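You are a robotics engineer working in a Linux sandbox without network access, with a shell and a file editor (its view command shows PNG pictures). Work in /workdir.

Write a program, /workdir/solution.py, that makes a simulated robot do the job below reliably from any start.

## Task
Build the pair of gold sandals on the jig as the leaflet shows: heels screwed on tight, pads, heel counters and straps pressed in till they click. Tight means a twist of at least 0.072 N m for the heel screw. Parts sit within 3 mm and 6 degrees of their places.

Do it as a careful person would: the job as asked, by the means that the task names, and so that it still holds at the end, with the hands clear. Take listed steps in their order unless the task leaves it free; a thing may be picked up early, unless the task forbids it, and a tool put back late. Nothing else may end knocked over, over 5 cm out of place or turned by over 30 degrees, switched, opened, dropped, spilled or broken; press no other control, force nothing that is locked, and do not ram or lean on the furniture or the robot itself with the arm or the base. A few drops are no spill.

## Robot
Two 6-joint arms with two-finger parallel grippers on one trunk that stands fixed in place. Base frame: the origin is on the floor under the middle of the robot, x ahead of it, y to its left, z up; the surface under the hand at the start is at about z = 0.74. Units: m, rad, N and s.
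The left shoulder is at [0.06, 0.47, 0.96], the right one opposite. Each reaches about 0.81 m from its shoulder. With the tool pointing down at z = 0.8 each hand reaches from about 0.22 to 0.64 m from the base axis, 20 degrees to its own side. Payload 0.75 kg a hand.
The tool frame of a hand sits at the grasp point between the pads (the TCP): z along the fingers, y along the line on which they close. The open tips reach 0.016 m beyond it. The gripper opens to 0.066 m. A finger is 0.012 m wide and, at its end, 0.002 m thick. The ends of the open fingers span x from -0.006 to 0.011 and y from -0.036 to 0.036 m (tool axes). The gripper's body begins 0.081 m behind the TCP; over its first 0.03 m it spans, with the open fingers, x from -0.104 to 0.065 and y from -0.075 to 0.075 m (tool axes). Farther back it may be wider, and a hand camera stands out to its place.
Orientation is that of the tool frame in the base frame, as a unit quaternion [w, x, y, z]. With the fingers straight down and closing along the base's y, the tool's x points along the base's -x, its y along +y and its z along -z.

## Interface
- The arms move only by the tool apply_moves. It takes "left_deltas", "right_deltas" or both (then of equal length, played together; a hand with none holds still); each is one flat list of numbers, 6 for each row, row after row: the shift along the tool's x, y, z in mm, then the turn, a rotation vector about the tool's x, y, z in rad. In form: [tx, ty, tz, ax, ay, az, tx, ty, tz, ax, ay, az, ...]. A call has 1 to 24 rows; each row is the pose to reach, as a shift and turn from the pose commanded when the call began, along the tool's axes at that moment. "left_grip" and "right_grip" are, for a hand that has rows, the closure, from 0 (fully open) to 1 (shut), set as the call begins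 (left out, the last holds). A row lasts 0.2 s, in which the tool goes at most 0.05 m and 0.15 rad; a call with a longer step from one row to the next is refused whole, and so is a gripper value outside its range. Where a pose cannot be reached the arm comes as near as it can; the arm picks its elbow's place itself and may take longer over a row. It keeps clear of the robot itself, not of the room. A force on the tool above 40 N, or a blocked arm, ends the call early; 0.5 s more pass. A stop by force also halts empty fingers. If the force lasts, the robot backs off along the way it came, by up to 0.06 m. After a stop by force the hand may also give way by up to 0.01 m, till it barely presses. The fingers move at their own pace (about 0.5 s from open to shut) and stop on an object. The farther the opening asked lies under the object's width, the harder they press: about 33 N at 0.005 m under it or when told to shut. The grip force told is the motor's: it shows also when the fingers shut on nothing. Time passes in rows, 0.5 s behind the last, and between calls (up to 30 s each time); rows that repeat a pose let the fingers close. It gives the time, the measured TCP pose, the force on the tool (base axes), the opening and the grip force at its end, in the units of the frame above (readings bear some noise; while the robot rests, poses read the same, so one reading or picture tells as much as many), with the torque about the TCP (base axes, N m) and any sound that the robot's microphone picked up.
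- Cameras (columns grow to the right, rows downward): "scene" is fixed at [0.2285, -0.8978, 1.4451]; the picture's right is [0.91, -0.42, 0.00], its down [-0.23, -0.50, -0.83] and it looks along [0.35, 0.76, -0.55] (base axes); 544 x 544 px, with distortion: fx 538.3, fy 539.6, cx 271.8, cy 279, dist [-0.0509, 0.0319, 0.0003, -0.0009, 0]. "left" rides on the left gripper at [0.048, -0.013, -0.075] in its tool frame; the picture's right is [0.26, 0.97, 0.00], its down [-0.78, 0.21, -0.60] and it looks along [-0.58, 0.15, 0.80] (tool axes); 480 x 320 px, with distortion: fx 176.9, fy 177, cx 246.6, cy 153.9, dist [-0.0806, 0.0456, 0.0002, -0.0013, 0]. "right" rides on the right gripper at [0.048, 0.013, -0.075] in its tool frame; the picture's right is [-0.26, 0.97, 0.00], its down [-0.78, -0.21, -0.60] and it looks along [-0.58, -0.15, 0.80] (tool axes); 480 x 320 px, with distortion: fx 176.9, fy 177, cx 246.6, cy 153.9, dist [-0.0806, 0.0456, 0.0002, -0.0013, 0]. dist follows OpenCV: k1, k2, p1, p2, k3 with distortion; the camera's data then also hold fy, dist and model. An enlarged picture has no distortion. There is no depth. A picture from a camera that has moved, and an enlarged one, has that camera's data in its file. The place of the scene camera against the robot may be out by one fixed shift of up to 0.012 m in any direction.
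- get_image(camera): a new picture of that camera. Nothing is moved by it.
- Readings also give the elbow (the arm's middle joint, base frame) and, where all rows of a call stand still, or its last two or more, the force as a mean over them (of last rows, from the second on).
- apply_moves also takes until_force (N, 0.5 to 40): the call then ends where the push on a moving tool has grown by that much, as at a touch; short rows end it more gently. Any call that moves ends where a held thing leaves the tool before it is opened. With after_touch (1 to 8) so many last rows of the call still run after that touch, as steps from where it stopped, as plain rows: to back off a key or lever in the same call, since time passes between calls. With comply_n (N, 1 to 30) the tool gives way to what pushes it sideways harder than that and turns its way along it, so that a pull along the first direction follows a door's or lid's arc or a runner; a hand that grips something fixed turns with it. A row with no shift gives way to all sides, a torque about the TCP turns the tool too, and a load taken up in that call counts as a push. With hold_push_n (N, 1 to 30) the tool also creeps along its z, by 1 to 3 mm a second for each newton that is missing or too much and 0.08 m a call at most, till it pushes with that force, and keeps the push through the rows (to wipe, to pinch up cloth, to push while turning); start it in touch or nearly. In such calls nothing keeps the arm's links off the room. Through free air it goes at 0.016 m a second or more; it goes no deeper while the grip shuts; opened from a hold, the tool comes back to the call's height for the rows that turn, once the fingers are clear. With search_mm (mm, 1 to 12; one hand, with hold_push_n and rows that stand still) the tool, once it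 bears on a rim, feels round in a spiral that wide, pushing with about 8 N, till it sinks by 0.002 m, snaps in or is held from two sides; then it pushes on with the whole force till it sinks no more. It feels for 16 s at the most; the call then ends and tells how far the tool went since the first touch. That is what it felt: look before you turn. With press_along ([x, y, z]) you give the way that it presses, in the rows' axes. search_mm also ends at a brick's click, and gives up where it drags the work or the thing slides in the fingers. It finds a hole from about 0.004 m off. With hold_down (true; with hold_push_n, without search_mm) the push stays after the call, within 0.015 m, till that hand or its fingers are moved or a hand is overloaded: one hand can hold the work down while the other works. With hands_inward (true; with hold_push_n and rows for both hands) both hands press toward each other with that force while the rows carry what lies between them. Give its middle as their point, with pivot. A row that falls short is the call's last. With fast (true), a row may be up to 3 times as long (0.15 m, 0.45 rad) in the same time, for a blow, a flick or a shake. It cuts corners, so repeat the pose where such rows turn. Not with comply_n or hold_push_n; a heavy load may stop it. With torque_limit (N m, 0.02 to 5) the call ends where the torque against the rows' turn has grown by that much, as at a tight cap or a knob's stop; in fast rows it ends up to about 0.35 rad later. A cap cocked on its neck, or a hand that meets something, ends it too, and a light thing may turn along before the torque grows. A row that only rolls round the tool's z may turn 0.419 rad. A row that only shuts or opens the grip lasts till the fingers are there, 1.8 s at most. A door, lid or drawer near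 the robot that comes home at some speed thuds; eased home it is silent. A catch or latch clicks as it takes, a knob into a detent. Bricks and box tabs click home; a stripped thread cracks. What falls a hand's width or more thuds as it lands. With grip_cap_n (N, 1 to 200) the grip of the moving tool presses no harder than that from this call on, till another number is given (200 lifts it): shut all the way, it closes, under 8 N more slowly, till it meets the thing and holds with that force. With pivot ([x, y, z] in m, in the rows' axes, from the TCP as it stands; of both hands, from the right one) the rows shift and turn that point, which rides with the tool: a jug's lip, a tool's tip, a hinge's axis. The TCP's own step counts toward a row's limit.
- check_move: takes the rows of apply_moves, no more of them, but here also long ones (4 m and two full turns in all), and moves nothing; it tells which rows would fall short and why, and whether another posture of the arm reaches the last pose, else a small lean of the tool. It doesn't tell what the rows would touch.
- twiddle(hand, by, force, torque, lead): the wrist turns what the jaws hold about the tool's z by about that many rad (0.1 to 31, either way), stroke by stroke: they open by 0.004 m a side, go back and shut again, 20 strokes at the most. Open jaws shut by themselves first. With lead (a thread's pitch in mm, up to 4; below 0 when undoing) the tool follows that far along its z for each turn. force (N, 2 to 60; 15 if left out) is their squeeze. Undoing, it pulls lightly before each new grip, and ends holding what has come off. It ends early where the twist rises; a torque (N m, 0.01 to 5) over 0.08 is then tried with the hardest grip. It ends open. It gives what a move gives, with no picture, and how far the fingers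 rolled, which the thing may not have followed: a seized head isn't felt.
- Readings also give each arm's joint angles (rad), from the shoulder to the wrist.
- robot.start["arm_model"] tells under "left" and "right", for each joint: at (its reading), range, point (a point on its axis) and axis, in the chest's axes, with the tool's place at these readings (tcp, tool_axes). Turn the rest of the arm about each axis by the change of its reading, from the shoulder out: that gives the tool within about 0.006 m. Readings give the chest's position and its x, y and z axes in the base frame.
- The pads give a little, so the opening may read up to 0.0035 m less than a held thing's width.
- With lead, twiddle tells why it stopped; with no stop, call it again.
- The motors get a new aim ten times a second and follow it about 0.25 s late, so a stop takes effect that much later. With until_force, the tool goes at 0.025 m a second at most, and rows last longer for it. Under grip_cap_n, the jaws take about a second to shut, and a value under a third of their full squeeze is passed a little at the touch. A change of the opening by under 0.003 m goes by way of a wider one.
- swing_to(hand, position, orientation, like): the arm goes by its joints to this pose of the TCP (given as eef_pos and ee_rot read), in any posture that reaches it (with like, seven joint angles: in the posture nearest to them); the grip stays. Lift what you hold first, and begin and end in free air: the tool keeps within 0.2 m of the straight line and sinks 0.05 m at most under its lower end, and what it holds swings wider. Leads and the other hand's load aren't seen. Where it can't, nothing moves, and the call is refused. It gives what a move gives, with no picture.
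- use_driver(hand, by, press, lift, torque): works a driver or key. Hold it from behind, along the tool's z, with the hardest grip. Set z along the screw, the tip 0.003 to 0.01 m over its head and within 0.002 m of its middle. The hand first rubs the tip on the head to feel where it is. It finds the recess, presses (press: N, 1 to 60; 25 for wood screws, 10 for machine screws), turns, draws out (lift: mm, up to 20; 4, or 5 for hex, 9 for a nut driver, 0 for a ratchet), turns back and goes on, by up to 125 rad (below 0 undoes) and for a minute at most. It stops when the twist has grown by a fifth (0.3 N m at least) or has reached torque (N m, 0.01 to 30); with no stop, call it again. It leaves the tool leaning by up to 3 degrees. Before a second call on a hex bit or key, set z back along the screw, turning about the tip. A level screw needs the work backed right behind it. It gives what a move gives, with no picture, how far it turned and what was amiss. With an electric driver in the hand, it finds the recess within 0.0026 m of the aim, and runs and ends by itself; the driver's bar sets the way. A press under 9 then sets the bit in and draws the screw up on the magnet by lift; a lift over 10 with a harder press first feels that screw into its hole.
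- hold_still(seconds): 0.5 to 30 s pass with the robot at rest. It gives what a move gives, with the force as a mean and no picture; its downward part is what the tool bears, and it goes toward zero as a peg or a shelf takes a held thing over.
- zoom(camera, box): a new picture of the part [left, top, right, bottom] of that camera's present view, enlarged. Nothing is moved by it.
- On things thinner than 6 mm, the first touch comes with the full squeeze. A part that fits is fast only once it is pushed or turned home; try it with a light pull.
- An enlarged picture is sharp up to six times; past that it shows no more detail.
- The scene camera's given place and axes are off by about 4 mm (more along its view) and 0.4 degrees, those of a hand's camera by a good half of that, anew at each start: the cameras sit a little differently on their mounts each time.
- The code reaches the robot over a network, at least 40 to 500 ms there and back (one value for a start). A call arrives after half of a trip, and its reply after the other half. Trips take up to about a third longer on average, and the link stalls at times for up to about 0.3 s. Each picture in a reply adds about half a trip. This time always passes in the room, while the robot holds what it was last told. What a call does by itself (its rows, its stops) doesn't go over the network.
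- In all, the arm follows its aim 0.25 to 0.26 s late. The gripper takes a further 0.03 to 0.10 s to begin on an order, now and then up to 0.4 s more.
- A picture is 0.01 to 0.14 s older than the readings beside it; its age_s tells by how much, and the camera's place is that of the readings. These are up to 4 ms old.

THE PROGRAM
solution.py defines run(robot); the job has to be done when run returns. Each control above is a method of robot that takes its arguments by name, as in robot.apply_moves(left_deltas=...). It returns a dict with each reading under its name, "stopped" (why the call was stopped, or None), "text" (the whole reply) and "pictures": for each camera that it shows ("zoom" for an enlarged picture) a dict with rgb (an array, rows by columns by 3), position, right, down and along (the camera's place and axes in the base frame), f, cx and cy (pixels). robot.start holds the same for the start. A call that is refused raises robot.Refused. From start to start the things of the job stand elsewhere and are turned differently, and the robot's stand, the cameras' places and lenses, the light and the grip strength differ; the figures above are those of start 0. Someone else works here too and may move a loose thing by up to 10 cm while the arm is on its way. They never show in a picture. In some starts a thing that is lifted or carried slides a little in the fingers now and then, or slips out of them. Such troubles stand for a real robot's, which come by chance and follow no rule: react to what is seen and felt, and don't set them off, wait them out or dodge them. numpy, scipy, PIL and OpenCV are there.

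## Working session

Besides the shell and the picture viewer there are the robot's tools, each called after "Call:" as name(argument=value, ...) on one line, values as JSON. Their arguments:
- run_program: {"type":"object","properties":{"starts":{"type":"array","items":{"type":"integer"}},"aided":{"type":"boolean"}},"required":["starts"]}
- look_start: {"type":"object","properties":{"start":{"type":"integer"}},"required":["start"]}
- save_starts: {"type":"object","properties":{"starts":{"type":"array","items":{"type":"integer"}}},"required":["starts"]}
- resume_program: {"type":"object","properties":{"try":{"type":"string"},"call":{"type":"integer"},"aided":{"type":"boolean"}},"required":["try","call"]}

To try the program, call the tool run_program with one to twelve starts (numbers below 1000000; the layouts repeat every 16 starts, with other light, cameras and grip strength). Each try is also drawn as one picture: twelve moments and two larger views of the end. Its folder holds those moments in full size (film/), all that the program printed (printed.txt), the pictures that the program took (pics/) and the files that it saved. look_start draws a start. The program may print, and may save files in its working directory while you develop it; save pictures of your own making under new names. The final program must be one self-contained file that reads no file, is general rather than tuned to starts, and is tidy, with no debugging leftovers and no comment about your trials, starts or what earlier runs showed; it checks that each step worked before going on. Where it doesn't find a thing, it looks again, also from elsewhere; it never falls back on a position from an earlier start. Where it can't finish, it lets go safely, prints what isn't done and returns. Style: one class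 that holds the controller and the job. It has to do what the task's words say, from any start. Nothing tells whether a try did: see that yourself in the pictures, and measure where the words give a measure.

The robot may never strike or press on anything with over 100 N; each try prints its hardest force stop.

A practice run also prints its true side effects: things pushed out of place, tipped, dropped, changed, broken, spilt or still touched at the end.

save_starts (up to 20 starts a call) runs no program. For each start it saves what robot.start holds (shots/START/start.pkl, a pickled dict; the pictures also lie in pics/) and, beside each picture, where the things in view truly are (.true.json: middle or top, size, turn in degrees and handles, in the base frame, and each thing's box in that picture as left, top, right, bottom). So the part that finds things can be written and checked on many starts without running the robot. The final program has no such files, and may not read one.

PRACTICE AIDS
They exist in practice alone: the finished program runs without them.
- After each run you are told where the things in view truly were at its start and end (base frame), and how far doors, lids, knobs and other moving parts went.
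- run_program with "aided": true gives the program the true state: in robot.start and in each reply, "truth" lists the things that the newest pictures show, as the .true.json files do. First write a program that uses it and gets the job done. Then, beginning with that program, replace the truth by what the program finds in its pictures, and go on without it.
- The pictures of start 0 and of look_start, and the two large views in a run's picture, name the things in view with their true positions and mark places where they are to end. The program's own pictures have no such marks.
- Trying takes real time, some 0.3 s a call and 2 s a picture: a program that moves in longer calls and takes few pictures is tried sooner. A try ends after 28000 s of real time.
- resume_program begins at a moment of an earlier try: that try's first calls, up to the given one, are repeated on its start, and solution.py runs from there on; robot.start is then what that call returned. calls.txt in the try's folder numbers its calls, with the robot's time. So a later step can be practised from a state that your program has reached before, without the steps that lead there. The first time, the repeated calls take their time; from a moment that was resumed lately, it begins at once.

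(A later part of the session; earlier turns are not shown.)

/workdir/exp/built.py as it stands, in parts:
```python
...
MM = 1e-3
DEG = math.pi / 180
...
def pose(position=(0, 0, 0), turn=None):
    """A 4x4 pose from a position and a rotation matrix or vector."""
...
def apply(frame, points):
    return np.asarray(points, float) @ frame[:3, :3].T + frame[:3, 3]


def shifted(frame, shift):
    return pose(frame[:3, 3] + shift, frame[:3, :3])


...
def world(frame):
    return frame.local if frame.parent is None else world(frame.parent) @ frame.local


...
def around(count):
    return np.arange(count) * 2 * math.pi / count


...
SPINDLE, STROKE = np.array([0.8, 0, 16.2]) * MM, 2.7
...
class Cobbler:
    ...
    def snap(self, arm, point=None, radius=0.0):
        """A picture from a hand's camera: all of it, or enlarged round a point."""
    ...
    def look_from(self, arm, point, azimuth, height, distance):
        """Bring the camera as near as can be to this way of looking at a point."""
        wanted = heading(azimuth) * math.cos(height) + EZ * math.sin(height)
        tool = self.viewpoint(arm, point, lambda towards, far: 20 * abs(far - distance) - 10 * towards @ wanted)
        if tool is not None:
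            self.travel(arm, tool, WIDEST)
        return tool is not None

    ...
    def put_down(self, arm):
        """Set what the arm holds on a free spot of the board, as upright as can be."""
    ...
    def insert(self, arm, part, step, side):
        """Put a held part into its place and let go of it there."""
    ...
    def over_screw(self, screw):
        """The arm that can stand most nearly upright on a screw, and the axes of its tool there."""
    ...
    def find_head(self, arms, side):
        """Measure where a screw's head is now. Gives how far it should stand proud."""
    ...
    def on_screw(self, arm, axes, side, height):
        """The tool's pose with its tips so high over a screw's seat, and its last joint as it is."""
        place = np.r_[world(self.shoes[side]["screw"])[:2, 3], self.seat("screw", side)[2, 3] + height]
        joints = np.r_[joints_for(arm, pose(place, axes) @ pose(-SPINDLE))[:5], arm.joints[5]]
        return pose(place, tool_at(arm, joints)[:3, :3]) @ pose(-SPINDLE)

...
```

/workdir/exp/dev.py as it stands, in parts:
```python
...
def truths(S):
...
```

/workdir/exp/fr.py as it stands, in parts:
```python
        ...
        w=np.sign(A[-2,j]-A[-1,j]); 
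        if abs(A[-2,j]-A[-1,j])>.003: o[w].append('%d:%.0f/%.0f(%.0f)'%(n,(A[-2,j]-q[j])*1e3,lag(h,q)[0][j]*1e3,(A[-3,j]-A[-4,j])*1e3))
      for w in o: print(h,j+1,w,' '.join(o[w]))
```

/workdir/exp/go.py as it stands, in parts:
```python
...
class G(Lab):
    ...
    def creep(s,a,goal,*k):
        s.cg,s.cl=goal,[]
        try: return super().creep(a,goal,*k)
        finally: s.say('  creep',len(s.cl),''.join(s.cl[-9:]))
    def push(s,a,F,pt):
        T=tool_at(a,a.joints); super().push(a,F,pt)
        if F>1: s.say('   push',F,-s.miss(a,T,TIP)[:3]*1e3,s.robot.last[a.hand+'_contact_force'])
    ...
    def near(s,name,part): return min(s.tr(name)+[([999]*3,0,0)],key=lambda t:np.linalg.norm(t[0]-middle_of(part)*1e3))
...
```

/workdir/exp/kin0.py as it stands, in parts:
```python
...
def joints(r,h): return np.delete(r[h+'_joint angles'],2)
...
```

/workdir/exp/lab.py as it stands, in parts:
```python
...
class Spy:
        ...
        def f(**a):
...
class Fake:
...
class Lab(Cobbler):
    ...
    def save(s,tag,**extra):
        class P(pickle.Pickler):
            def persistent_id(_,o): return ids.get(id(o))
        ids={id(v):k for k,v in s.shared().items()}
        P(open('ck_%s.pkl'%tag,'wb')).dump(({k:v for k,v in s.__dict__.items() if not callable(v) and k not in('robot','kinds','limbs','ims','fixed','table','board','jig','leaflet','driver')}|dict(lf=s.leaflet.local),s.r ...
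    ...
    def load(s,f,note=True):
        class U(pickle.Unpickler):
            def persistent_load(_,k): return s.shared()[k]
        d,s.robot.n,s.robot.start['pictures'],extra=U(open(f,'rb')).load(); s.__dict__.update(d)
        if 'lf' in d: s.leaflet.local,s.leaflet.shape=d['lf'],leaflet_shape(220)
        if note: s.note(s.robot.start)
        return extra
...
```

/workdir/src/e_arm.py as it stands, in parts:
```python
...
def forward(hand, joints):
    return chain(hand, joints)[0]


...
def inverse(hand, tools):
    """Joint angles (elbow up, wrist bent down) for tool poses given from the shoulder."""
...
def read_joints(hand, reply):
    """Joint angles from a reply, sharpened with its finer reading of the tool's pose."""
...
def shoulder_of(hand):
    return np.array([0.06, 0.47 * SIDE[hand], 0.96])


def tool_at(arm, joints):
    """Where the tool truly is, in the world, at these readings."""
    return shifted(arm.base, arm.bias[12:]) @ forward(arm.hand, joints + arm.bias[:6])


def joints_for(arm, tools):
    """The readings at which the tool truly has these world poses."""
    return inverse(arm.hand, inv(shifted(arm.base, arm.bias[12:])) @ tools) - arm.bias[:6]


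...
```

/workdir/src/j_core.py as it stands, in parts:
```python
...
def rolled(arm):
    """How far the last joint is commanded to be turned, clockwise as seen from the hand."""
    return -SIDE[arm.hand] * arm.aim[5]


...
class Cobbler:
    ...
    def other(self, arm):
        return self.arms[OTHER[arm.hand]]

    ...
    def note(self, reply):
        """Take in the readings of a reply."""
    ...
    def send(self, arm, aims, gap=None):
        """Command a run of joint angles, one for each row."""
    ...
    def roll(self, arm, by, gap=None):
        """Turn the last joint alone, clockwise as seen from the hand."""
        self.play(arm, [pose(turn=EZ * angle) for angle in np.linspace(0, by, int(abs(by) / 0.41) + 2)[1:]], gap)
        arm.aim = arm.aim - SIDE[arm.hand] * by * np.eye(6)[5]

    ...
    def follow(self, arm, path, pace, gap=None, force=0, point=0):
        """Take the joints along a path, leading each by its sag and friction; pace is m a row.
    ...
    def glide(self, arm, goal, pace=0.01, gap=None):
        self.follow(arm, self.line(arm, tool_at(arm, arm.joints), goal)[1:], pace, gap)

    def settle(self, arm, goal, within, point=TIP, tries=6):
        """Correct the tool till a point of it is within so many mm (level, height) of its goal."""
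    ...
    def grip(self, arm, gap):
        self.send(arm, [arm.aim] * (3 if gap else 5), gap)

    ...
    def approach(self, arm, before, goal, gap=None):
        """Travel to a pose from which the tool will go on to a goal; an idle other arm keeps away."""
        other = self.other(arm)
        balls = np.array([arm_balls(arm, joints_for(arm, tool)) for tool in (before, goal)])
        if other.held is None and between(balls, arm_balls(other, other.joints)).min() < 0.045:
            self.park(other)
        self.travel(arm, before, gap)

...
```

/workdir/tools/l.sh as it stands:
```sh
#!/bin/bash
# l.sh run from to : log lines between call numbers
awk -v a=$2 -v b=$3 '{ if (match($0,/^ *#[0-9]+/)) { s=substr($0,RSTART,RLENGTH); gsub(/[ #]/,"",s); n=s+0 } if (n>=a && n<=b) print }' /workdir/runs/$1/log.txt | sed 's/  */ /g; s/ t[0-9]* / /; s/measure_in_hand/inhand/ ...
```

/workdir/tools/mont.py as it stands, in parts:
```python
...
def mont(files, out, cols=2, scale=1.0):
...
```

```bash
cd /workdir
cat > exp/x7.py <<'EOF'
from go import *
def run(robot):
    s=G(robot); s.B=truths(13)[0]; st=s.load('/workdir/runs/051_start13/ck_r1.pkl')['st']; s.driver.local=pose((0,-3,0)); say=s.say; s.say=lambda *a:0
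    a=s.arms['left']; d=a.held; sc=s.shoes['left']['screw']; arms=[a,s.other(a)]
    def top(): return world(sc)[:3,3]+4*MM*EZ
    def tool(h):
        T=np.array([pose(top()+h*EZ,EZ*t)@inv(d.local) for t in around(720)]); return T[np.argmin(abs(joints_for(a,T)[:,5]-a.joints[5]))]
    def H(): return world(d)[2,3]-top()[2]
    def wind(by,F,h=None):
        T=tool(H() if h is None else h); s.follow(a,joints_for(a,np.array([pose(top(),-EZ*t)@pose(-top())@T for t in np.linspace(0,by,int(abs(by)*15)+2)[1:]])),.016,None,F,top())
    def rep(): print('%.0f/%.0f(%.0f)'%(s.near('screw',sc)[1],s.near('heel',sc)[1],a.twist*100),end=' ')
    rep(); wind(-3.8,6); rep()
    for k in range(12): wind(.2,6); s.roll(a,.06); rep()
    wind(-3.1,6); rep(); print()
    s.glide(a,tool(.02)); a.spinning=False; s.put_down(a); s.save('free'); print(s.robot.n)
    s.free_arms=lambda p:[a]; a,axes=s.over_screw(sc); over=pose(world(sc)[:3,3],axes)@pose(-SPINDLE); a.spinning,a.opening=True,.018
    s.approach(a,shifted(over,.016*EZ),over,a.opening); sc.turned=40
    for cap in (12,16,20,24,28,200):
        s.roll(a,-STROKE-rolled(a)); s.find_head(arms,'left'); s.settle(a,s.on_screw(a,axes,'left',.004),(2,2.5),SPINDLE,2); s.creep(a,s.on_screw(a,axes,'left',0),SPINDLE,-.005,-.004)
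        s.note(s.robot.apply_moves(left_deltas=[0]*60,left_grip=1,grip_cap_n=cap)); s.push(a,5,top()); print(cap,a.squeeze,a.gap,end=': '); rep()
        for k in range(6): s.roll(a,.4); rep()
        print(); s.push(a,1,top()); s.grip(a,a.opening); s.glide(a,s.on_screw(a,axes,'left',.004),.004)
EOF
```

```text
(no output)
```

Call:
resume_program(try="051_start13", call=1120, aided=true)

```text
start 13: the program crashed; ended at 2036 s after 76 calls; force stops 0; side effects: sd sole left is still touched; sd screw1 is still touched; picture: runs/052_start13/film.png
truly, at the start (base frame, m): block heel middle [0.677, 0.341, 0.765], turned 48.0 degrees; left sandal sole middle [0.455, 0.17, 0.775], turned -90.0 degrees; block heel middle [0.641, 0.478, 0.765], turned -146.0 degrees; right sandal sole middle [0.455, -0.19, 0.775], turned -90.0 degrees; heel screw middle [0.384, 0.227, 0.758], turned 52.0 degrees; heel pad middle [0.315, 0.275, 0.761], turned -90.0 degrees; heel counter middle [0.449, 0.361, 0.77], turned 114.0 degrees; wide strap middle [0.359, 0.467, 0.764], turned -139.0 degrees; bow strap middle [0.635, 0.261, 0.76], turned -111.0 degrees; heel screw middle [0.29, 0.325, 0.758], turned -150.0 degrees; heel pad middle [0.315, -0.295, 0.761], turned -90.0 degrees; heel counter middle [0.39, -0.295, 0.775], turned -90.0 degrees; wide strap middle [0.48, -0.295, 0.775], turned -90.0 degrees; bow strap middle [0.632, -0.328, 0.76], turned -110.0 degrees; sandal jig middle [0.455, -0.01, 0.756], turned -90.0 degrees; sandal kit board middle [0.44, -0.01, 0.767], turned -90.0 degrees
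truly, at the end (base frame, m): block heel middle [0.362, -0.064, 0.782], turned -89.0 degrees; left sandal sole middle [0.455, 0.044, 0.784], turned -90.0 degrees; block heel middle [0.362, 0.045, 0.782], turned -94.0 degrees; right sandal sole middle [0.454, -0.065, 0.783], turned -91.0 degrees; heel pad middle [0.315, 0.275, 0.761], turned -90.0 degrees; heel counter middle [0.449, 0.361, 0.77], turned 114.0 degrees; wide strap middle [0.359, 0.467, 0.764], turned -139.0 degrees; bow strap middle [0.635, 0.261, 0.76], turned -111.0 degrees; heel pad middle [0.315, -0.295, 0.761], turned -90.0 degrees; heel counter middle [0.39, -0.295, 0.775], turned -90.0 degrees; wide strap middle [0.48, -0.295, 0.775], turned -90.0 degrees; bow strap middle [0.632, -0.328, 0.76], turned -110.0 degrees; sandal kit board middle [0.44, -0.01, 0.767], turned -90.0 degrees; sandal jig middle [0.455, -0.01, 0.756], turned -90.0 degrees; cross screwdriver middle [0.432, 0.149, 0.757], turned 180.0 degrees; sandal leaflet middle [0.744, -0.008, 0.873], turned -91.0 degrees
-84/-96(30) 122/-95(-5) 112/-95(-1) 100/-95(-4) 87/-95(4) 73/-95(3) 59/-95(9) 45/-95(7) 30/-96(9) 16/-96(20) 2/-96(18) -12/-96(24) -26/-96(24) -40/-96(25) 126/-95(-1) 
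1154
12 21.8 0.0079: 127/-94(-5) 105/-94(1) 82/-94(5) 60/-94(11) 44/-94(14) 34/-94(14) 22/-94(14) 
16 23.2 0.008: 23/-94(-7) 17/-94(6) 14/-94(6) 14/-94(-2)    #1196 apply_moves: stopped in row 1 (left hand): the held thing left the tool; the commanded pose is now the measured one
Traceback (most recent call last):
  File "/workdir/exp/x7.py", line 21, in run
    for k in range(6): s.roll(a,.4); rep()
                       ~~~~~~^^^^^^
  File "/workdir/exp/built.py", line 1489, in roll
    self.play(arm, [pose(turn=EZ * angle) for angle in np.linspace(0, by, int(abs(by) / 0.41) + 2)[1:]], gap)
    ~~~~~~~~~^^^^^^^^^^^^^^^^^^^^^^^^^^^^^^^^^^^^^^^^^^^^^^^^^^^^^^^^^^^^^^^^^^^^^^^^^^^^^^^^^^^^^^^^^^^^^^^^
  File "/workdir/exp/built.py", line 1485, in play
    raise RuntimeError(reply["stopped"] or "the %s arm fell short" % arm.hand)
RuntimeError: stopped in row 1 (left hand): the held thing left the tool; the commanded pose is now the measured one
```

```bash
cd /workdir
cat > exp/x7.py <<'EOF'
from go import *
def run(robot):
    s=G(robot); s.B=truths(0)[0]; s.load('/workdir/runs/044_start0/ck_end.pkl'); s.say=lambda *a:0
    a=s.arms['right']; p=apply(s.leaflet.local,np.array([0,0,.15])); s.look_from(a,p,3.3,.45,.31)
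    V=[s.snap(a,apply(s.leaflet.local,np.array([0,y,z])),.085) for z in (.22,.08) for y in (.11,-.11)]
    mont([cv2.cvtColor(v.rgb,cv2.COLOR_RGB2BGR) for v in V],'/workdir/tmp/a.png',2,1.3)
EOF
```

```text
(no output)
```

Call:
resume_program(try="044_start0", call=602)

```text
start 0: the program ran to its end; ended at 871 s after 5 calls; force stops 0; side effects: none; picture: runs/053_start0/film.png
truly, at the start (base frame, m): block heel middle [0.626, 0.349, 0.774], turned 47.0 degrees; left sandal sole middle [0.505, 0.12, 0.775], turned -90.0 degrees; block heel middle [0.478, 0.409, 0.765], turned 120.0 degrees; right sandal sole middle [0.505, -0.24, 0.775], turned -90.0 degrees; heel pad middle [0.365, 0.225, 0.761], turned -90.0 degrees; heel counter middle [0.384, 0.288, 0.77], turned 166.0 degrees; wide strap middle [0.571, 0.42, 0.764], turned 160.0 degrees; bow strap middle [0.667, 0.193, 0.753], turned -148.0 degrees; heel pad middle [0.365, -0.345, 0.761], turned -90.0 degrees; heel counter middle [0.326, -0.271, 0.769], turned 138.0 degrees; wide strap middle [0.589, -0.323, 0.773], turned -94.0 degrees; bow strap middle [0.74, -0.474, 0.747], turned 43.0 degrees; sandal kit board middle [0.49, -0.06, 0.767], turned -90.0 degrees; sandal jig middle [0.505, -0.06, 0.756], turned -90.0 degrees; cross screwdriver middle [0.49, -0.438, 0.764], turned 0.0 degrees
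truly, at the end (base frame, m): block heel middle [0.411, -0.115, 0.782], turned -92.0 degrees; left sandal sole middle [0.504, -0.005, 0.783], turned -90.0 degrees; block heel middle [0.412, -0.005, 0.782], turned -90.0 degrees; right sandal sole middle [0.504, -0.116, 0.783], turned -90.0 degrees; heel pad middle [0.365, 0.225, 0.761], turned -90.0 degrees; heel counter middle [0.384, 0.288, 0.77], turned 166.0 degrees; wide strap middle [0.571, 0.42, 0.764], turned 160.0 degrees; bow strap middle [0.667, 0.193, 0.753], turned -148.0 degrees; heel pad middle [0.365, -0.345, 0.761], turned -90.0 degrees; heel counter middle [0.326, -0.271, 0.769], turned 138.0 degrees; wide strap middle [0.589, -0.323, 0.773], turned -94.0 degrees; bow strap middle [0.74, -0.474, 0.747], turned 43.0 degrees; sandal jig middle [0.504, -0.06, 0.756], turned -90.0 degrees; sandal kit board middle [0.49, -0.06, 0.767], turned -90.0 degrees; sandal leaflet middle [0.797, -0.054, 0.873], turned -86.0 degrees
```

View /workdir/tmp/a.png

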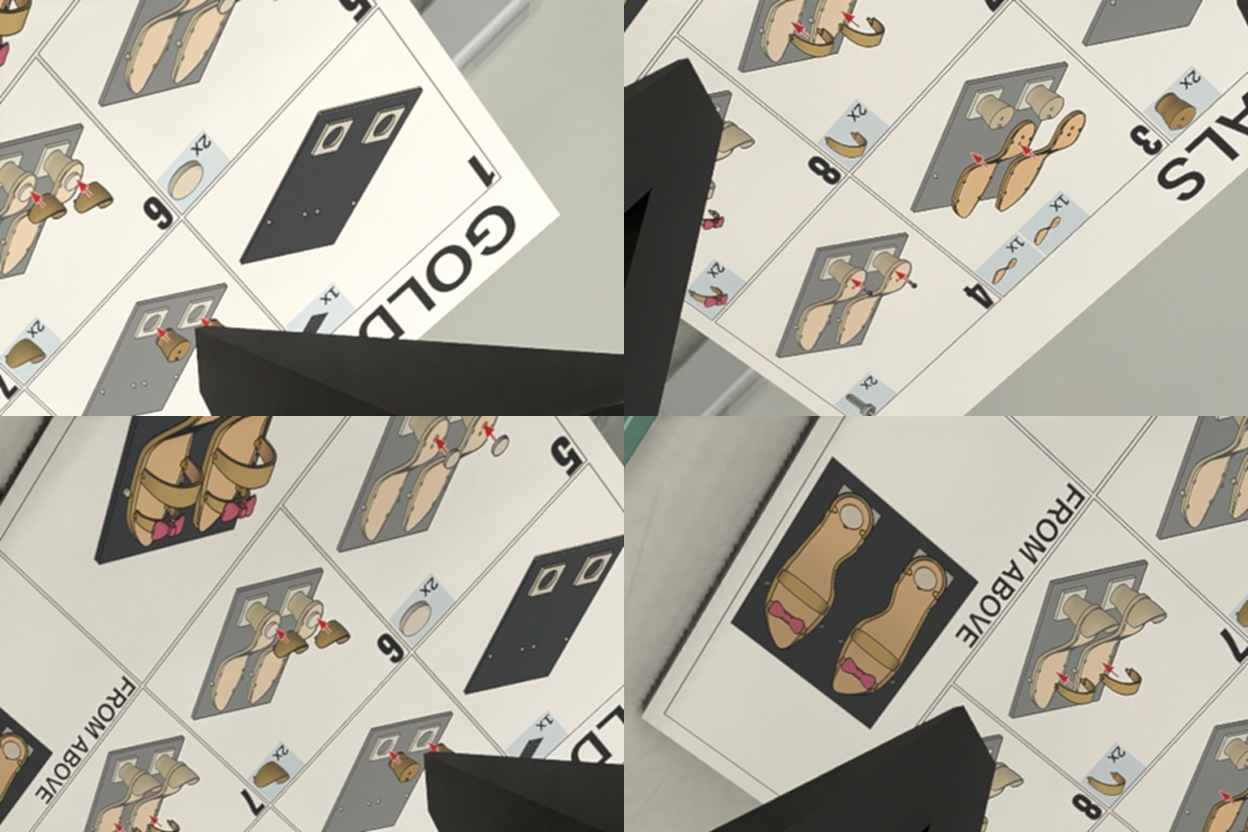

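```bash
cd /workdir; tools/l.sh 043_start3 393 530 190 | sed 's/array//' ; echo; tools/l.sh 043_start12 420 560 170 | head -50
```

```text
#393 meas gauge 4 0.93 [0.2 -1. -0.6 -0.3 0.2 0.2]
#393 sits sole right [0.8 -0.7 -0.2 -0.2 0. 0.3] True ([16, -54, 43], -90.0, 0)
#393 STEP screw ['left', 'right']
#393 plan screw 0.4 l9/t11
#393 plan screw 1.4 l9/t34
#393 plan screw 1.4 l9/t34
#395 meas close_in 1 0.92 [-0.8 0.1 -0.1 0.1 -0.9 0.5]
#403 pinch left screw gap 7.7 of 9.0 31.1 [0. -0.4 -0.5]
#406 meas inhand 1 0.90 [0.2 0.6 0.2 -2.1 2.9 0.2]
#410 meas inhand 1 0.87 [-0.1 0.2 0.1 0.9 0.5 -1.1]
#414 meas gauge 2 0.87 [-0.9 0.8 -1.1 -0.3 -0.7 0.6]
#433 creep 18 (0.7 0.1 15.9|2)(0.9 -0.1 15.9|1)(0.8 0.1 15.6|2)(0.6 -0.1 14.4|2)(-1.7 1.0 8.4|2)(-1.7 0.9 8.2|1)(-1.7 0.9 8.2|0)(-1.6 0.7 7.1|2)(-0.7 -0.2 6.7|1)
#438 meas gauge 2 0.71 [-1.7 2.2 -0.1 1.3 0.6 -0.3]
#438 sits screw right [-1.4 1.7 6.7 1.1 0.3 0. ] False ([-75, -55, 69], -36.0, 0)
Mishap: the screw does not sit right
#438 MISHAP ['advance', 'advance', 'insert', 'check']
#438 STEP screw ['left', 'right']
#438 plan screw 0.4 l9/t11
#438 plan screw 0.2 r9/t0
#438 plan screw 0.4 l9/t11
#440 meas close_in 1 0.87 [-0.5 0.9 0.1 -0. -0.3 0. ]
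#451 pinch left screw gap 7.8 of 9.0 30.9 [-1. 0.7 -1.1]
#454 meas inhand 1 0.89 [-0.3 0. 1.3 2. -0.1 0.1]
#456 meas inhand 1 0.84 [-0.2 0.2 0.5 -0.1 -0. 0.8]
#460 meas gauge 2 0.84 [-0.8 0.4 -0.1 0.3 -0.6 -3. ]
#483 creep 22 (-0.3 -0.3 12.5|1)(-0.4 -0.1 12.2|1)(-0.1 -0.4 12.0|2)(-0.3 0.0 10.5|1)(-0.2 -0.3 10.4|2)(-0.4 -0.2 9.2|2)(-0.2 -0.7 7.7|2)(-0.1 -0.7 6.0|2)(-0.0 -1.1 4.5|4)
#488 meas gauge 2 0.84 [-0.2 0.5 -0.1 -0.4 -0.3 0.8]
#488 sits screw left [0.1 -0.7 4.4 -0.7 -0.3 -0. ] False ([-76, 55, 69], -34.0, 0)
#488 STEP screw ['left', 'right']
#495 meas find_head 2 0.84 [0. 0.6 -0. 0.1 0. 0. ]
#507 creep 9 (-0.9 0.7 10.4|0)(-0.0 0.6 9.1|3)(-0.1 0.3 6.6|2)(-0.4 0.1 4.3|2)(0.6 -0.2 3.8|1)(0.5 -0.2 3.6|0)(0.5 -0.3 3.5|1)(-0.4 0.1 2.7|2)(-0.5 -0.0 1.7|2)
#509 push 5 [-0.2 -0.4 -0.1] [7.1, 10.1, 12.4]
 2.8 0.017 7.8 ([-78, 54, 69], 166.0, 3) (-90.0, 3)
 5.4 0.002 7.8 ([-76, 55, 68], 17.0, 1) (-90.0, 0)
#517 meas find_head 2 0.83 [-0.4 -0.2 -0.1 0.1 0.1 0. ]
#520 creep 0 
#522 push 5 [-0.1 -0.4 -0.2] [2.0, 1.8, 9.9]
 8.2 0.051 8.1 ([-81, 51, 70], -146.0, 7) (-92.0, 7)
 10.8 -0.001 8.1 ([-79, 55, 69], 65.0, 4) (-94.0, 3)
#530 meas find_head 2 0.48 [0. 0. 0. 0. 0. 0.]

#429 pinch left screw gap 7.7 of 9.0 32.8 [-1.6 -2. -2.3]
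#432 meas inhand 1 0.87 [0.3 1.4 -0.3 -3.7 -0.9 -1.2]
#435 meas inhand 1 0.89 [0.3 0. 0.1 1.2 0.6 3.4]
#439 meas gauge 2 0.89 [0.1 0.3 0.9 -0.9 0.1 -1.7]
#442 meas gauge 2 0.90 [-0.2 -0.1 0.4 0.3 -0. -0.3]
#464 creep 21 (-0.7 1.1 12.0|-0)(-0.6 0.9 11.9|-0)(-0.8 0.9 10.7|1)(-0.7 0.6 9.6|2)(0.3 -1.1 9.9|2)(0.1 -1.2 7.7|2)(0.3 -1.7 6.8|2)(-0.0 -2.2 6.7|5)(0.9 -3.3 7.1|7)
#469 meas gauge 2 0.55 [0. 0. 0. 0. 0. 0.]
Mishap: the screw is not seen where it should be
#469 MISHAP ['advance', 'advance', 'insert', 'check', 'gauge', 'gauge']
#476 examine [-74. -58. 72.] None
#507 examine [-70. -161. 19.] None
#515 examine [-45. -31. 27.] None
#521 examine [-2. -33. 27.] None
#528 examine [-112. -38. 27.] None
#535 examine [-112. 59. 27.] None
#541 examine [-50. -108. 19.] None
#549 examine [0. 37. 27.] ('screw', ([-51., 52., 27.]), 'up -0.70')
#549 STEP screw ['left', 'right']
#549 plan screw inf 
#549 plan screw inf 
#549 plan screw inf 
#549 plan screw inf 
#549 plan screw inf 
Mishap: no way to bring the screw to its place
#549 MISHAP ['advance', 'advance', 'fetch']
#556 examine [63. 496. 2.] ('screw', ([64., 501., 3.]), 'up 0.10')
#556 STEP screw ['left', 'right']
#556 plan screw inf 
#556 plan screw inf 
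#556 plan screw inf 
#556 plan screw inf 
#556 plan screw inf 
Mishap: no way to bring the screw to its place
#556 MISHAP ['advance', 'advance', 'fetch']
```

```bash
cd /workdir; tools/l.sh 043_start7 1100 1400 150 | grep -v "meas\|creep" | head -50
```

```text
 #1118 apply_moves: heard: snap
#1119 push 2 [-0. -0.1 -0.1] [0.7, 3.1, 7.6]
#1124 sits counter right [0.3 0.2 -0.1 0. 0.5 -0.4] True ([-85, -54, 88], -91.0, 0)
#1124 STEP wide ['left', 'right']
#1124 plan wide 1.4 l22/t45
#1124 plan wide 7.0 r4/t101>l18/t47
#1124 plan wide 4.6 r4/t101>l19/t45
#1124 plan wide 4.5 l15/t34>r21/t45
#1124 plan wide 7.0 r4/t101>l18/t47
#1136 pinch right wide gap 3.3 of 4.0 32.4 [-0.2 0.8 0. ]
#1139 plan wide 6.4 r3/t101>l18/t47
#1148 pinch left wide gap 17.9 of 18.3 32.1 [-0.1 0.2 -0.9]
#1149 MISHAP ['advance', 'advance', 'fetch', 'hand_over', 'grip', 'send', 'play']
#1159 examine [-72. 24. 29.] ('wide', ([-70., -7., 59.]), 'up -0.97')
#1159 STEP wide ['left', 'right']
#1159 plan wide 1.4 l22/t45
#1159 plan wide 8.0 r4/t143>l4/t122>r22/t0
#1159 plan wide 5.4 r4/t143>l22/t45
#1159 plan wide 4.5 l15/t34>r21/t45
#1159 plan wide 1.4 l22/t45
#1171 pinch left wide gap 21.1 of 22.1 32.0 [-0.4 -0.9 0.2]
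 #1205 apply_moves: heard: snap
#1205 push 2 [-0.2 0.1 -0.9] [4.2, -5.0, 6.7]
#1206 push 2 [-0.1 0. 0. ] [3.8, -3.6, 6.2]
#1211 sits wide left [0.1 0. -0.6 -0.2 -0. 0.2] True ([48, 56, 43], -90.0, 0)
#1211 STEP wide ['right']
#1211 plan wide 8.0 r4/t143>l4/t122>r22/t0
#1223 pinch right wide gap 2.9 of 4.0 31.8 [-0.2 -0.4 -0. ]
#1226 plan wide 6.6 r3/t145>l4/t122>r22/t0
#1239 pinch left wide gap 3.5 of 4.0 32.1 [-1.2 0.3 0.4]
#1244 plan wide 3.4 l4/t122>r22/t0
#1260 pinch right wide gap 21.1 of 22.1 32.4 [0. -0.1 0.3]
 #1295 apply_moves: heard: snap
#1296 push 2 [-0. 0.1 -0.1] [3.6, 1.7, 3.4]
#1301 sits wide right [0.1 0.1 -0.5 -0.3 0. -0.2] True ([48, -56, 43], 89.0, 0)
#1301 STEP bow ['left', 'right']
#1301 plan bow 2.7 l11/t34
#1301 plan bow 0.3 r56/t0
#1301 plan bow 2.7 l11/t34
#1313 pinch left bow gap 10.8 of 10.9 32.1 [-0.7 -0.1 -0.7]
#1315 MISHAP ['advance', 'advance', 'fetch', 'pick', 'follow', 'send', 'play']
#1324 examine [-50. 328. 21.] None
#1355 examine [-48. 288. 29.] None
#1362 examine [-143. 405. 20.] ('bow', ([-157., 387., 12.]), 'up 0.26')
#1362 STEP bow ['left', 'right']
#1362 plan bow 4.7 l13/t90>r56/t34
#1362 plan bow 0.3 r56/t0
#1362 plan bow 1.0 r56/t23
#1362 plan bow 4.1 l13/t90>r56/t11
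#1362 plan bow 4.7 l13/t90>r56/t34
```

```bash
cd /workdir; cat > exp/trk.py <<'EOF'
# trk.py RUN ck from to hand [x y z]: believed tip, aims and joint errors per call
from lab import *
R,ck,n0,n1,h=sys.argv[1:6]; L=pickle.load(open(f'/workdir/runs/{R}/log.pkl','rb'))
s=Lab(Fake(int(R.split('start')[1])%16)); s.load(f'/workdir/runs/{R}/ck_{ck}.pkl',False); a=s.arms[h]; ref=np.array(list(map(float,sys.argv[6:9])) or [0,0,0])
T=forward(h,a.aim); np.set_printoptions(precision=1,linewidth=200,suppress=True)
for n,k,arg,r in L:
    if n>int(ck) and k=='swing_to' and arg['hand']==h: T=forward(h,np.delete(arg['like'],2))
    if n>int(ck) and h+'_deltas' in arg:
        d=np.array(arg[h+'_deltas'][-6:]); T=T@pose(d[:3]*MM,d[3:]); q=read_joints(h,r); aim=inverse(h,T); W=tool_at(a,q)
        if int(n0)<=n<=int(n1): print(n,len(arg[h+'_deltas'])//6,'j3 %.3f j6 %.1f'%(aim[2],aim[5]),((aim-q)*1e3).round().astype(int)[:5],apply(W,SPINDLE)*1e3-ref,'ln %.1f g%.1f'%(np.arccos(-W[2,2])/DEG,r[h+'_finger_gap']*1e3),r[h+'_contact_force'])
EOF
python exp/trk.py 043_start3 488 503 560 right -76 55 70 | sed 's/  */ /g'
```

```text
503 1 j3 0.663 j6 -2.7 [ 1 -11 -5 -1 -1] [0.6 0.7 4. ] ln 0.2 g17.9 [-6.3, -9.2, 0.9]
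504 1 j3 0.666 j6 -2.7 [ 1 -12 -1 1 -4] [0.5 0.7 3.9] ln 0.2 g17.9 [-3.6, -4.7, 0.4]
505 1 j3 0.670 j6 -2.7 [ 1 -14 2 4 -7] [0.5 0.6 3.8] ln 0.3 g17.9 [-1.5, -2.8, 1.1]
506 1 j3 0.673 j6 -2.7 [ 1 -15 3 1 -8] [-0.4 1. 3. ] ln 0.3 g17.9 [2.1, 4.3, 1.7]
507 1 j3 0.676 j6 -2.7 [ 1 -15 3 0 -9] [-0.5 0.9 2. ] ln 0.3 g17.9 [2.5, 3.0, 1.5]
508 5 j3 0.676 j6 -2.7 [ 2 -11 -13 0 7] [0. 0.5 0.1] ln 0.1 g7.8 [5.9, 7.4, 7.2]
509 2 j3 0.694 j6 -2.7 [ 2 3 -6 0 10] [-0.2 0.1 0. ] ln 0.1 g7.8 [7.1, 10.1, 12.4]
510 7 j3 0.694 j6 0.1 [ 1 -2 3 2 0] [-1.5 -1.2 0.5] ln 0.2 g7.8 [-5.9, -8.5, 4.2]
511 7 j3 0.694 j6 2.7 [ 4 -1 -3 1 5] [ 0. -0.9 -0.9] ln 0.2 g7.8 [6.9, 7.5, 13.1]
512 2 j3 0.695 j6 2.7 [ 1 -22 -5 0 3] [-0.2 -1.1 -0.8] ln 0.2 g7.8 [8.7, 11.4, 6.4]
513 3 j3 0.695 j6 2.7 [ 1 -21 -6 2 6] [ 0.1 -1.1 -0.9] ln 0.1 g18.0 [5.5, 6.5, 1.6]
514 7 j3 0.663 j6 2.7 [ 1 -20 -16 -4 2] [-1.3 1.1 13.4] ln 0.3 g18.0 [-5.7, -8.4, -1.7]
515 14 j3 0.663 j6 -2.7 [ 1 -20 -4 -2 -2] [ 1. 2. 17.2] ln 0.7 g18.0 [1.7, 2.2, 1.6]
518 7 j3 0.670 j6 -2.7 [ 0 -27 -26 5 9] [-1.8 -1.5 5.7] ln 0.5 g18.0 [6.1, 8.4, -0.7]
519 3 j3 0.679 j6 -2.7 [ 0 -31 -20 -3 10] [-2.5 0.2 5.2] ln 0.2 g18.0 [6.8, 8.9, -1.6]
520 3 j3 0.697 j6 -2.7 [ 1 -11 -15 3 5] [-3.2 -1.3 1.6] ln 0.4 g18.0 [0.3, -0.7, 0.4]
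521 5 j3 0.697 j6 -2.7 [ 1 -12 -15 3 6] [-3.2 -1.4 1.4] ln 0.4 g8.1 [0.8, -0.1, 3.1]
522 2 j3 0.717 j6 -2.7 [ 2 -2 3 2 4] [-3.4 -1.7 1.3] ln 0.5 g8.1 [2.0, 1.8, 9.9]
523 7 j3 0.717 j6 0.1 [ 3 0 1 4 10] [-3.2 -2.3 2. ] ln 0.1 g8.1 [10.3, 10.5, 11.8]
524 7 j3 0.717 j6 2.7 [ 4 0 -3 3 3] [-3.6 -3. 1.2] ln 0.7 g8.1 [-2.3, -3.5, 4.4]
525 2 j3 0.718 j6 2.7 [ 1 -18 -12 1 10] [-3.7 -3.3 1.2] ln 0.5 g8.1 [9.2, 10.4, 5.3]
526 3 j3 0.718 j6 2.7 [ 1 -18 -6 1 5] [-3.4 -2.9 3.3] ln 0.4 g17.9 [-5.3, -8.0, -1.1]
527 6 j3 0.670 j6 2.7 [ 1 -32 -23 2 10] [-1.8 -1.1 3.8] ln 0.4 g17.9 [8.0, 10.6, 0.1]
528 14 j3 0.670 j6 -2.7 [ 1 -31 -16 0 8] [-0.3 -0.4 6.5] ln 0.1 g17.9 [5.5, 8.8, -0.8]
531 3 j3 0.684 j6 -2.7 [ 1 -11 -25 1 14] [-1.9 -1.9 0.3] ln 0.4 g17.9 [1.0, 0.7, 4.0]
532 5 j3 0.684 j6 -2.7 [ 1 -11 -25 1 14] [-1.8 -1.9 0.3] ln 0.4 g7.8 [5.6, 5.9, 4.1]
533 2 j3 0.714 j6 -2.7 [ 2 4 -10 0 17] [-1.6 -1.9 0.1] ln 0.1 g7.8 [8.8, 11.6, 11.4]
534 7 j3 0.714 j6 0.1 [ 2 1 -1 2 10] [-2.2 -3. 0.6] ln 0.2 g7.8 [-0.8, -1.8, 6.3]
535 7 j3 0.714 j6 2.7 [ 2 6 -13 2 13] [-2.7 -2.8 0.2] ln 0.4 g7.8 [-2.9, -5.6, 2.8]
536 2 j3 0.725 j6 2.7 [ 1 -19 -12 0 11] [-2.8 -2.9 0.1] ln 0.2 g7.8 [9.4, 11.8, 4.8]
537 3 j3 0.725 j6 2.7 [ 0 -19 -5 -1 7] [-3.1 -1.7 2. ] ln 0.1 g18.0 [-3.4, -5.0, -0.5]
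538 6 j3 0.672 j6 2.7 [ 1 -33 -4 -1 -4] [-1.5 0.5 8.2] ln 0.2 g18.0 [0.5, 0.6, -0.4]
539 14 j3 0.672 j6 -2.7 [ 1 -32 -16 1 9] [-0.8 -0.2 5.3] ln 0.1 g18.0 [6.3, 8.2, 0.3]
542 3 j3 0.686 j6 -2.7 [ 1 -16 5 2 -7] [-1. -0.2 4.4] ln 0.3 g18.0 [-8.2, -11.1, -0.4]
543 1 j3 0.682 j6 -2.7 [ 0 -13 0 2 -3] [-0. 1.2 3.7] ln 0.1 g18.0 [3.0, 2.8, 2.1]
544 1 j3 0.679 j6 -2.7 [ -1 -11 -3 2 -2] [-0. 1.3 3.4] ln 0.1 g18.0 [0.7, 1.3, 2.1]
545 1 j3 0.677 j6 -2.7 [-2 -8 -6 2 -1] [-0. 1.3 3.2] ln 0.1 g18.0 [0.1, 0.5, 1.8]
546 1 j3 0.674 j6 -2.7 [-2 -7 -8 2 0] [-0.1 1.1 2.1] ln 0.0 g18.0 [-5.8, -7.0, 1.0]
547 1 j3 0.672 j6 -2.7 [ -3 -6 -10 2 0] [0. 1.1 2. ] ln 0.1 g18.0 [-5.4, -6.6, 1.1]
548 1 j3 0.669 j6 -2.7 [ -3 -5 -12 2 1] [0.1 1.1 1.9] ln 0.1 g18.0 [-3.9, -3.9, 1.6]
549 1 j3 0.667 j6 -2.7 [ -4 -3 -14 3 2] [0.3 1.4 1.7] ln 0.1 g18.0 [-5.2, -7.2, 2.0]
550 1 j3 0.666 j6 -2.7 [ -4 -3 -15 2 2] [0.2 1.1 0.6] ln 0.0 g18.0 [-7.1, -9.0, 2.3]
551 5 j3 0.666 j6 -2.7 [ -4 -10 -2 2 -6] [0.8 1.4 0.6] ln 0.1 g7.6 [-10.1, -11.5, 1.5]
552 2 j3 0.673 j6 -2.7 [ 1 3 -9 3 9] [0.4 0.3 0. ] ln 0.1 g7.6 [7.4, 8.2, 13.4]
553 7 j3 0.673 j6 0.1 [ 2 0 -3 0 0] [-1.7 -1.1 0.2] ln 0.5 g7.6 [-6.4, -8.0, 4.3]
554 7 j3 0.673 j6 2.7 [ 0 0 -3 1 -1] [-1.6 0.5 -0.1] ln 0.5 g7.8 [0.5, 1.3, 6.2]
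555 2 j3 0.674 j6 2.7 [ 1 -19 -12 2 10] [-1.5 0.1 -0.1] ln 0.4 g7.8 [8.3, 9.8, 6.4]
556 3 j3 0.674 j6 2.7 [ -1 -18 -5 1 4] [-2.4 1.6 2.3] ln 0.3 g18.0 [-5.1, -6.7, -1.3]
557 6 j3 0.658 j6 2.7 [ 0 -22 -18 -1 7] [-0.4 1.7 10.6] ln 0.3 g18.0 [5.7, 6.5, 0.5]
558 14 j3 0.658 j6 -2.7 [ 0 -22 -11 -1 3] [ 0.7 1.9 12.4] ln 0.4 g18.0 [4.5, 6.4, 1.5]
```

```bash
cd /workdir; cat > exp/x7.py <<'EOF'
from go import *
def run(robot):
    s=G(robot); s.B=truths(3)[0]; s.load('/workdir/runs/043_start3/ck_488.pkl'); s.say=lambda *a:0
    sc=s.shoes['left']['screw']; a,axes=s.over_screw(sc); over=pose(world(sc)[:3,3],axes)@pose(-SPINDLE)
    s.approach(a,shifted(over,.03*EZ),over,.018); h=a.hand
    def sw(aim):
        tool=shifted(forward(h,aim),shoulder_of(h)); x,y,z,w=Rotation.from_matrix(tool[:3,:3]).as_quat().tolist()
        s.note(s.robot.swing_to(hand=h,position=tool[:3,3].tolist(),orientation=[w,x,y,z],like=np.insert(aim,2,0).tolist())); a.aim=aim
    def rep(t): print(t,'%.1f'%(s.robot.last['clock']%100),*((a.aim-a.joints)*1e3).round().astype(int),'q',*(a.joints[[1,2,4]]*1e3).round().astype(int),'F',*np.round(s.robot.last[h+'_contact_force']).astype(int))
    for k in range(6): s.send(a,[a.aim]); rep('still')
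    for k in range(2): s.note(s.robot.hold_still(seconds=.5)); rep('hold')
    for k in range(4): sw(a.aim); rep('sw0')
    for k in range(14): sw(a.aim+[0,0,.002,0,-.002,0]); rep('sw')
    for k in range(3): sw(a.aim+[0,0,0,0,0,1.*(-1)**k]); rep('swroll')
    for g in (0,.018,0,.018): s.send(a,[a.aim],g); rep('grip %.0f'%(a.gap*1e3))
    print(s.robot.log[-5][3]['text'][:200])
EOF
```

```text
(no output)
```

Call:
resume_program(try="043_start3", call=488)

```text
start 3: the program ran to its end; ended at 713 s after 35 calls; force stops 0; side effects: none; picture: runs/054_start3/film.png
truly, at the start (base frame, m): block heel middle [0.638, 0.436, 0.765], turned 118.0 degrees; left sandal sole middle [0.505, 0.12, 0.775], turned -90.0 degrees; block heel middle [0.557, 0.451, 0.765], turned -5.0 degrees; right sandal sole middle [0.505, -0.24, 0.775], turned -90.0 degrees; heel screw middle [0.523, 0.402, 0.749], turned 12.0 degrees; heel pad middle [0.365, 0.225, 0.761], turned -90.0 degrees; heel counter middle [0.393, 0.298, 0.77], turned -127.0 degrees; wide strap middle [0.61, 0.198, 0.773], turned 159.0 degrees; bow strap middle [0.319, 0.159, 0.755], turned 141.0 degrees; heel screw middle [0.571, 0.358, 0.758], turned -36.0 degrees; heel pad middle [0.365, -0.345, 0.761], turned -90.0 degrees; heel counter middle [0.333, -0.254, 0.77], turned -169.0 degrees; wide strap middle [0.702, -0.372, 0.764], turned 139.0 degrees; bow strap middle [0.625, -0.322, 0.769], turned 92.0 degrees; sandal kit board middle [0.49, -0.06, 0.767], turned -90.0 degrees; sandal jig middle [0.505, -0.06, 0.756], turned -90.0 degrees
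truly, at the end (base frame, m): block heel middle [0.412, -0.005, 0.782], turned -89.0 degrees; left sandal sole middle [0.505, -0.004, 0.783], turned -90.0 degrees; block heel middle [0.413, -0.115, 0.782], turned -88.0 degrees; right sandal sole middle [0.505, -0.114, 0.783], turned -90.0 degrees; heel screw middle [0.414, -0.005, 0.809], turned -34.0 degrees; heel pad middle [0.365, 0.225, 0.761], turned -90.0 degrees; heel counter middle [0.393, 0.298, 0.77], turned -127.0 degrees; wide strap middle [0.61, 0.198, 0.773], turned 159.0 degrees; bow strap middle [0.318, 0.158, 0.754], turned 143.0 degrees; heel screw middle [0.415, -0.115, 0.809], turned -36.0 degrees; heel pad middle [0.365, -0.345, 0.761], turned -90.0 degrees; heel counter middle [0.333, -0.254, 0.77], turned -169.0 degrees; wide strap middle [0.702, -0.372, 0.764], turned 139.0 degrees; bow strap middle [0.625, -0.322, 0.769], turned 92.0 degrees; sandal kit board middle [0.49, -0.06, 0.767], turned -90.0 degrees; sandal jig middle [0.505, -0.06, 0.756], turned -90.0 degrees
still 83.4 1 -23 -19 0 5 -1 q 996 607 1531 F 0 0 -2
still 84.2 1 -23 -19 0 4 -1 q 996 607 1531 F -1 0 -1
still 85.0 1 -23 -19 0 5 -1 q 995 607 1531 F 1 0 -1
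still 85.8 1 -23 -19 0 5 -1 q 995 607 1531 F 1 0 0
still 86.5 1 -22 -19 0 4 -1 q 995 607 1531 F 0 0 -1
still 87.3 1 -22 -19 -1 4 -1 q 995 607 1531 F 0 0 0
hold 88.4 1 -22 -19 0 4 -1 q 995 607 1531 F 0 1 0
hold 89.5 1 -22 -18 0 5 -1 q 995 607 1531 F 1 1 0
sw0 90.2 1 -22 0 -1 -6 -1 q 995 588 1541 F -7 -9 -2
sw0 91.0 1 -23 2 0 -7 -1 q 996 586 1543 F -6 -8 -2
sw0 91.8 1 -23 3 -1 -7 -1 q 996 585 1542 F -6 -8 -1
sw0 92.6 1 -23 3 -1 -7 -1 q 996 585 1542 F -6 -8 -2
sw 93.4 1 -23 4 -1 -9 -1 q 996 586 1543 F 5 5 2
sw 94.1 1 -23 6 -1 -11 -1 q 996 586 1542 F -1 -2 2
sw 94.9 1 -23 8 -1 -12 -1 q 996 586 1541 F 2 2 2
sw 95.7 1 -23 6 0 -10 0 q 996 591 1537 F 4 5 2
sw 96.5 1 -24 4 -1 -9 -1 q 996 595 1534 F 4 5 1
sw 97.2 1 -24 5 -1 -9 -1 q 997 595 1532 F 2 3 2
sw 98.0 1 -23 6 -1 -10 -1 q 996 596 1532 F 3 4 1
sw 98.8 1 -23 1 -1 -6 -1 q 996 604 1526 F 5 7 2
sw 99.5 1 -24 1 -1 -7 -1 q 997 605 1524 F 5 5 2
sw 0.3 1 -24 3 -1 -9 -1 q 997 605 1524 F -6 -8 -1
sw 1.1 1 -24 5 -1 -11 -1 q 997 605 1524 F -5 -7 0
sw 1.9 1 -24 9 -2 -13 -1 q 997 604 1524 F -5 -7 0
sw 2.7 1 -24 9 -1 -11 -1 q 997 606 1520 F 3 5 1
sw 3.4 1 -24 8 -2 -11 -1 q 997 609 1518 F 3 5 2
swroll 4.9 1 -24 -11 0 3 4 q 996 627 1504 F 5 8 0
swroll 6.5 1 -24 -8 -1 -2 -3 q 997 625 1509 F 0 1 0
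swroll 8.0 1 -24 -5 -1 -4 8 q 996 622 1512 F -7 -9 -1
grip 0 8.9 1 -24 -5 1 -5 -1 q 996 621 1512 F 2 3 1
grip 18 9.9 1 -24 -11 0 6 -1 q 997 627 1501 F 6 6 2
grip 0 10.9 1 -24 -5 0 -4 -1 q 997 622 1512 F -6 -8 -1
grip 18 12.7 1 -24 -8 1 -2 -1 q 997 624 1509 F 3 5 1
clock: 708.0
left_eef_pos: [0.3241, 0.5509, 1.1463]
left_ee_rot: [0.046, -0.15, 0.988, 0.01]
left_contact_force: [1.5, 0.1, 0.1]
left_moment: [0.0, 0.04, 0.0]
left_finger_gap: 0.0219
left_finger_force
```

```bash
cd /workdir; grep -h "plan screw" runs/043_start12/log.txt | head -5;  tools/l.sh 043_start12 310 335 150 | grep -v creep | head; grep -h "#1149 \|#1315 " runs/043_start7/log.txt | cut -c1-150; tools/l.sh 043_start7 1363 1500 130 | head -14; cat exp/dry.py; ls runs/043_start7/ck* runs/043_start12/ck* | tr '\n' ' ' | sed 's/runs\/043_//g'
```

```text
#415 t580   plan screw inf 
#415 t580   plan screw 1.0 l9/t23
#415 t580   plan screw 1.0 l9/t23
#415 t580   plan screw inf 
#415 t580   plan screw 1.0 l9/t23
#316 pinch left left sole gap 53.1 of 53.2 32.9 [0.1 0.2 -0.1]
 #318 apply_moves: stopped in row 7 (left hand): the held thing left the tool; the commanded pose is now the measured one
Mishap: stopped in row 7 (left hand): the held thing left the tool; the commanded pose is now the measured one
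#318 MISHAP ['advance', 'advance', 'fetch', 'pick', 'follow', 'send', 'play']
#327 examine [17. 180. 21.] ('left sole', ([-82., 186., 9.]), 'up 1.00')
#327 STEP sole ['left', 'right']
#327 plan left sole 0.5 l53/t0
#327 plan right sole 1.6 r50/t23
#327 plan left sole 0.5 l53/t0
#329 meas close_in 1 0.92 [-0.7 -0.3 -0.3 0.4 -0. -0. ]
   #1149 apply_moves: stopped in row 2 (left hand): the held thing left the tool; the commanded pose is now the measured one
#1149 t1630 MISHAP ['advance', 'advance', 'fetch', 'hand_over', 'grip', 'send', 'play']
   #1315 apply_moves: heard: thud | stopped in row 7 (left hand): the held thing left the tool; the commanded pose is now the measured one
#1315 t1945 MISHAP ['advance', 'advance', 'fetch', 'pick', 'follow', 'send', 'play']
#1364 meas close_in 1 0.87 [0. 0.2 0.1 0.2 -0.3 -0.2]
#1372 pinch left bow gap 11.0 of 13.0 32.1 [0.1 0.8 -0. ]
#1375 meas inhand 1 0.90 [-0.3 -0.2 0.3 -0.5 0. -0.2]
#1375 plan bow 3.9 l11/t90>r56/t34
#1378 meas inhand 1 0.80 [0.6 0.4 0.3 -0.3 -0.5 0.8]
#1378 pinch right bow gap 36.0 of 56.4 0.1 [-124.5 269.4 37.7]
Mishap: no clear way for the right arm
#1378 MISHAP ['advance', 'advance', 'fetch', 'hand_over', 'pinch_part', 'pinch_part', 'close_in', 'approach', 'travel']
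#1378 STEP bow ['left', 'right']
#1378 plan bow 3.9 l11/t91>r56/t34
#1378 plan bow 0.3 r56/t0
#1378 plan bow 1.0 r56/t23
#1378 plan bow 3.4 l11/t91>r56/t11
#1378 plan bow 3.9 l11/t91>r56/t34
from lab import *
t=time.time(); s=Lab(Fake(0)); print('%.1f'%(time.time()-t),{n:len(k.grasps) for n,k in s.kinds.items()})
for S in map(int,sys.argv[1:]):
    P,F=pickle.load(open(f'/workdir/tmp/parts{S}.pkl','rb')); s.from_truth(S); s.parts=[]; s.leaflet.local=F; s.leaflet.shape=leaflet_shape(220); t=time.time(); o=[]
    for n,f in P: s.add_part(n,f)
    for n in('heel','sole','screw','pad','counter','wide','bow'):
        for side in HANDS:
            name=side+' sole' if n=='sole' else n; c=[p for p in s.parts if p.kind.name==name and not p.fitted]
            if not c: continue
            p=max(c,key=lambda p:world(p)[1,3]); G=pose((-.076,.055*SIDE[side],.017))@p.kind.seat; cost,run=s.plan(p,G)
            if cost>7:
                g=p.kind.grasps; f=lambda c:'%d/%.1f/w%.0f/t%.0f'%((c<99).sum(),c.min(),g.width[c.argmin()]*1e3,np.arccos(-g.tool[c.argmin(),2,2])/DEG) if c.min()<99 else '-'
                print('   ',S%16,n,side,(world(p)[:3,3]*1e3).round(),world(p)[:3,2],[(h[0],f(effort(a,g,world(p)[None],s.bodies(p))[0]),f(s.goal_costs(a,p,g,G)[0]),int((strain(a,(G@p.kind.turns[:2])[:,None]@g.tool)<99).sum())) for h,a in s.arms.items()])
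            o.append('%s%s %.1f '%(n[:2],side[0].upper(),cost)+'>'.join('%s%.0f'%(a.hand[0],g.width[0]*1e3) for a,g,f in run)+('/t%.0f'%(np.arccos(-run[-1][1].tool[0,2,2])/DEG) if run else '')); p.local=G; p.fitted=True
            if cost<1.8: o.pop()
    print(S%16,'%.0fs'%(time.time()-t),' | '.join(o),flush=True)
start12/ck_197.pkl start12/ck_240.pkl start12/ck_303.pkl start12/ck_318.pkl start12/ck_327.pkl start12/ck_372.pkl start12/ck_415.pkl start12/ck_469.pkl start12/ck_549.pkl start12/ck_556.pkl start12/ck_563.pkl start12/ck_570.pkl start7/ck_1028.pkl start7/ck_1073.pkl start7/ck_1124.pkl start7/ck_1149.pkl start7/ck_1159.pkl start7/ck_1211.pkl start7/ck_1301.pkl start7/ck_1315.pkl start7/ck_1362.pkl start7/ck_1378.pkl start7/ck_1380.pkl start7/ck_1382.pkl start7/ck_1384.pkl start7/ck_206.pkl start7/ck_284.pkl start7/ck_339.pkl start7/ck_395.pkl start7/ck_458.pkl start7/ck_496.pkl start7/ck_678.pkl start7/ck_719.pkl start7/ck_870.pkl start7/ck_940.pkl 
```

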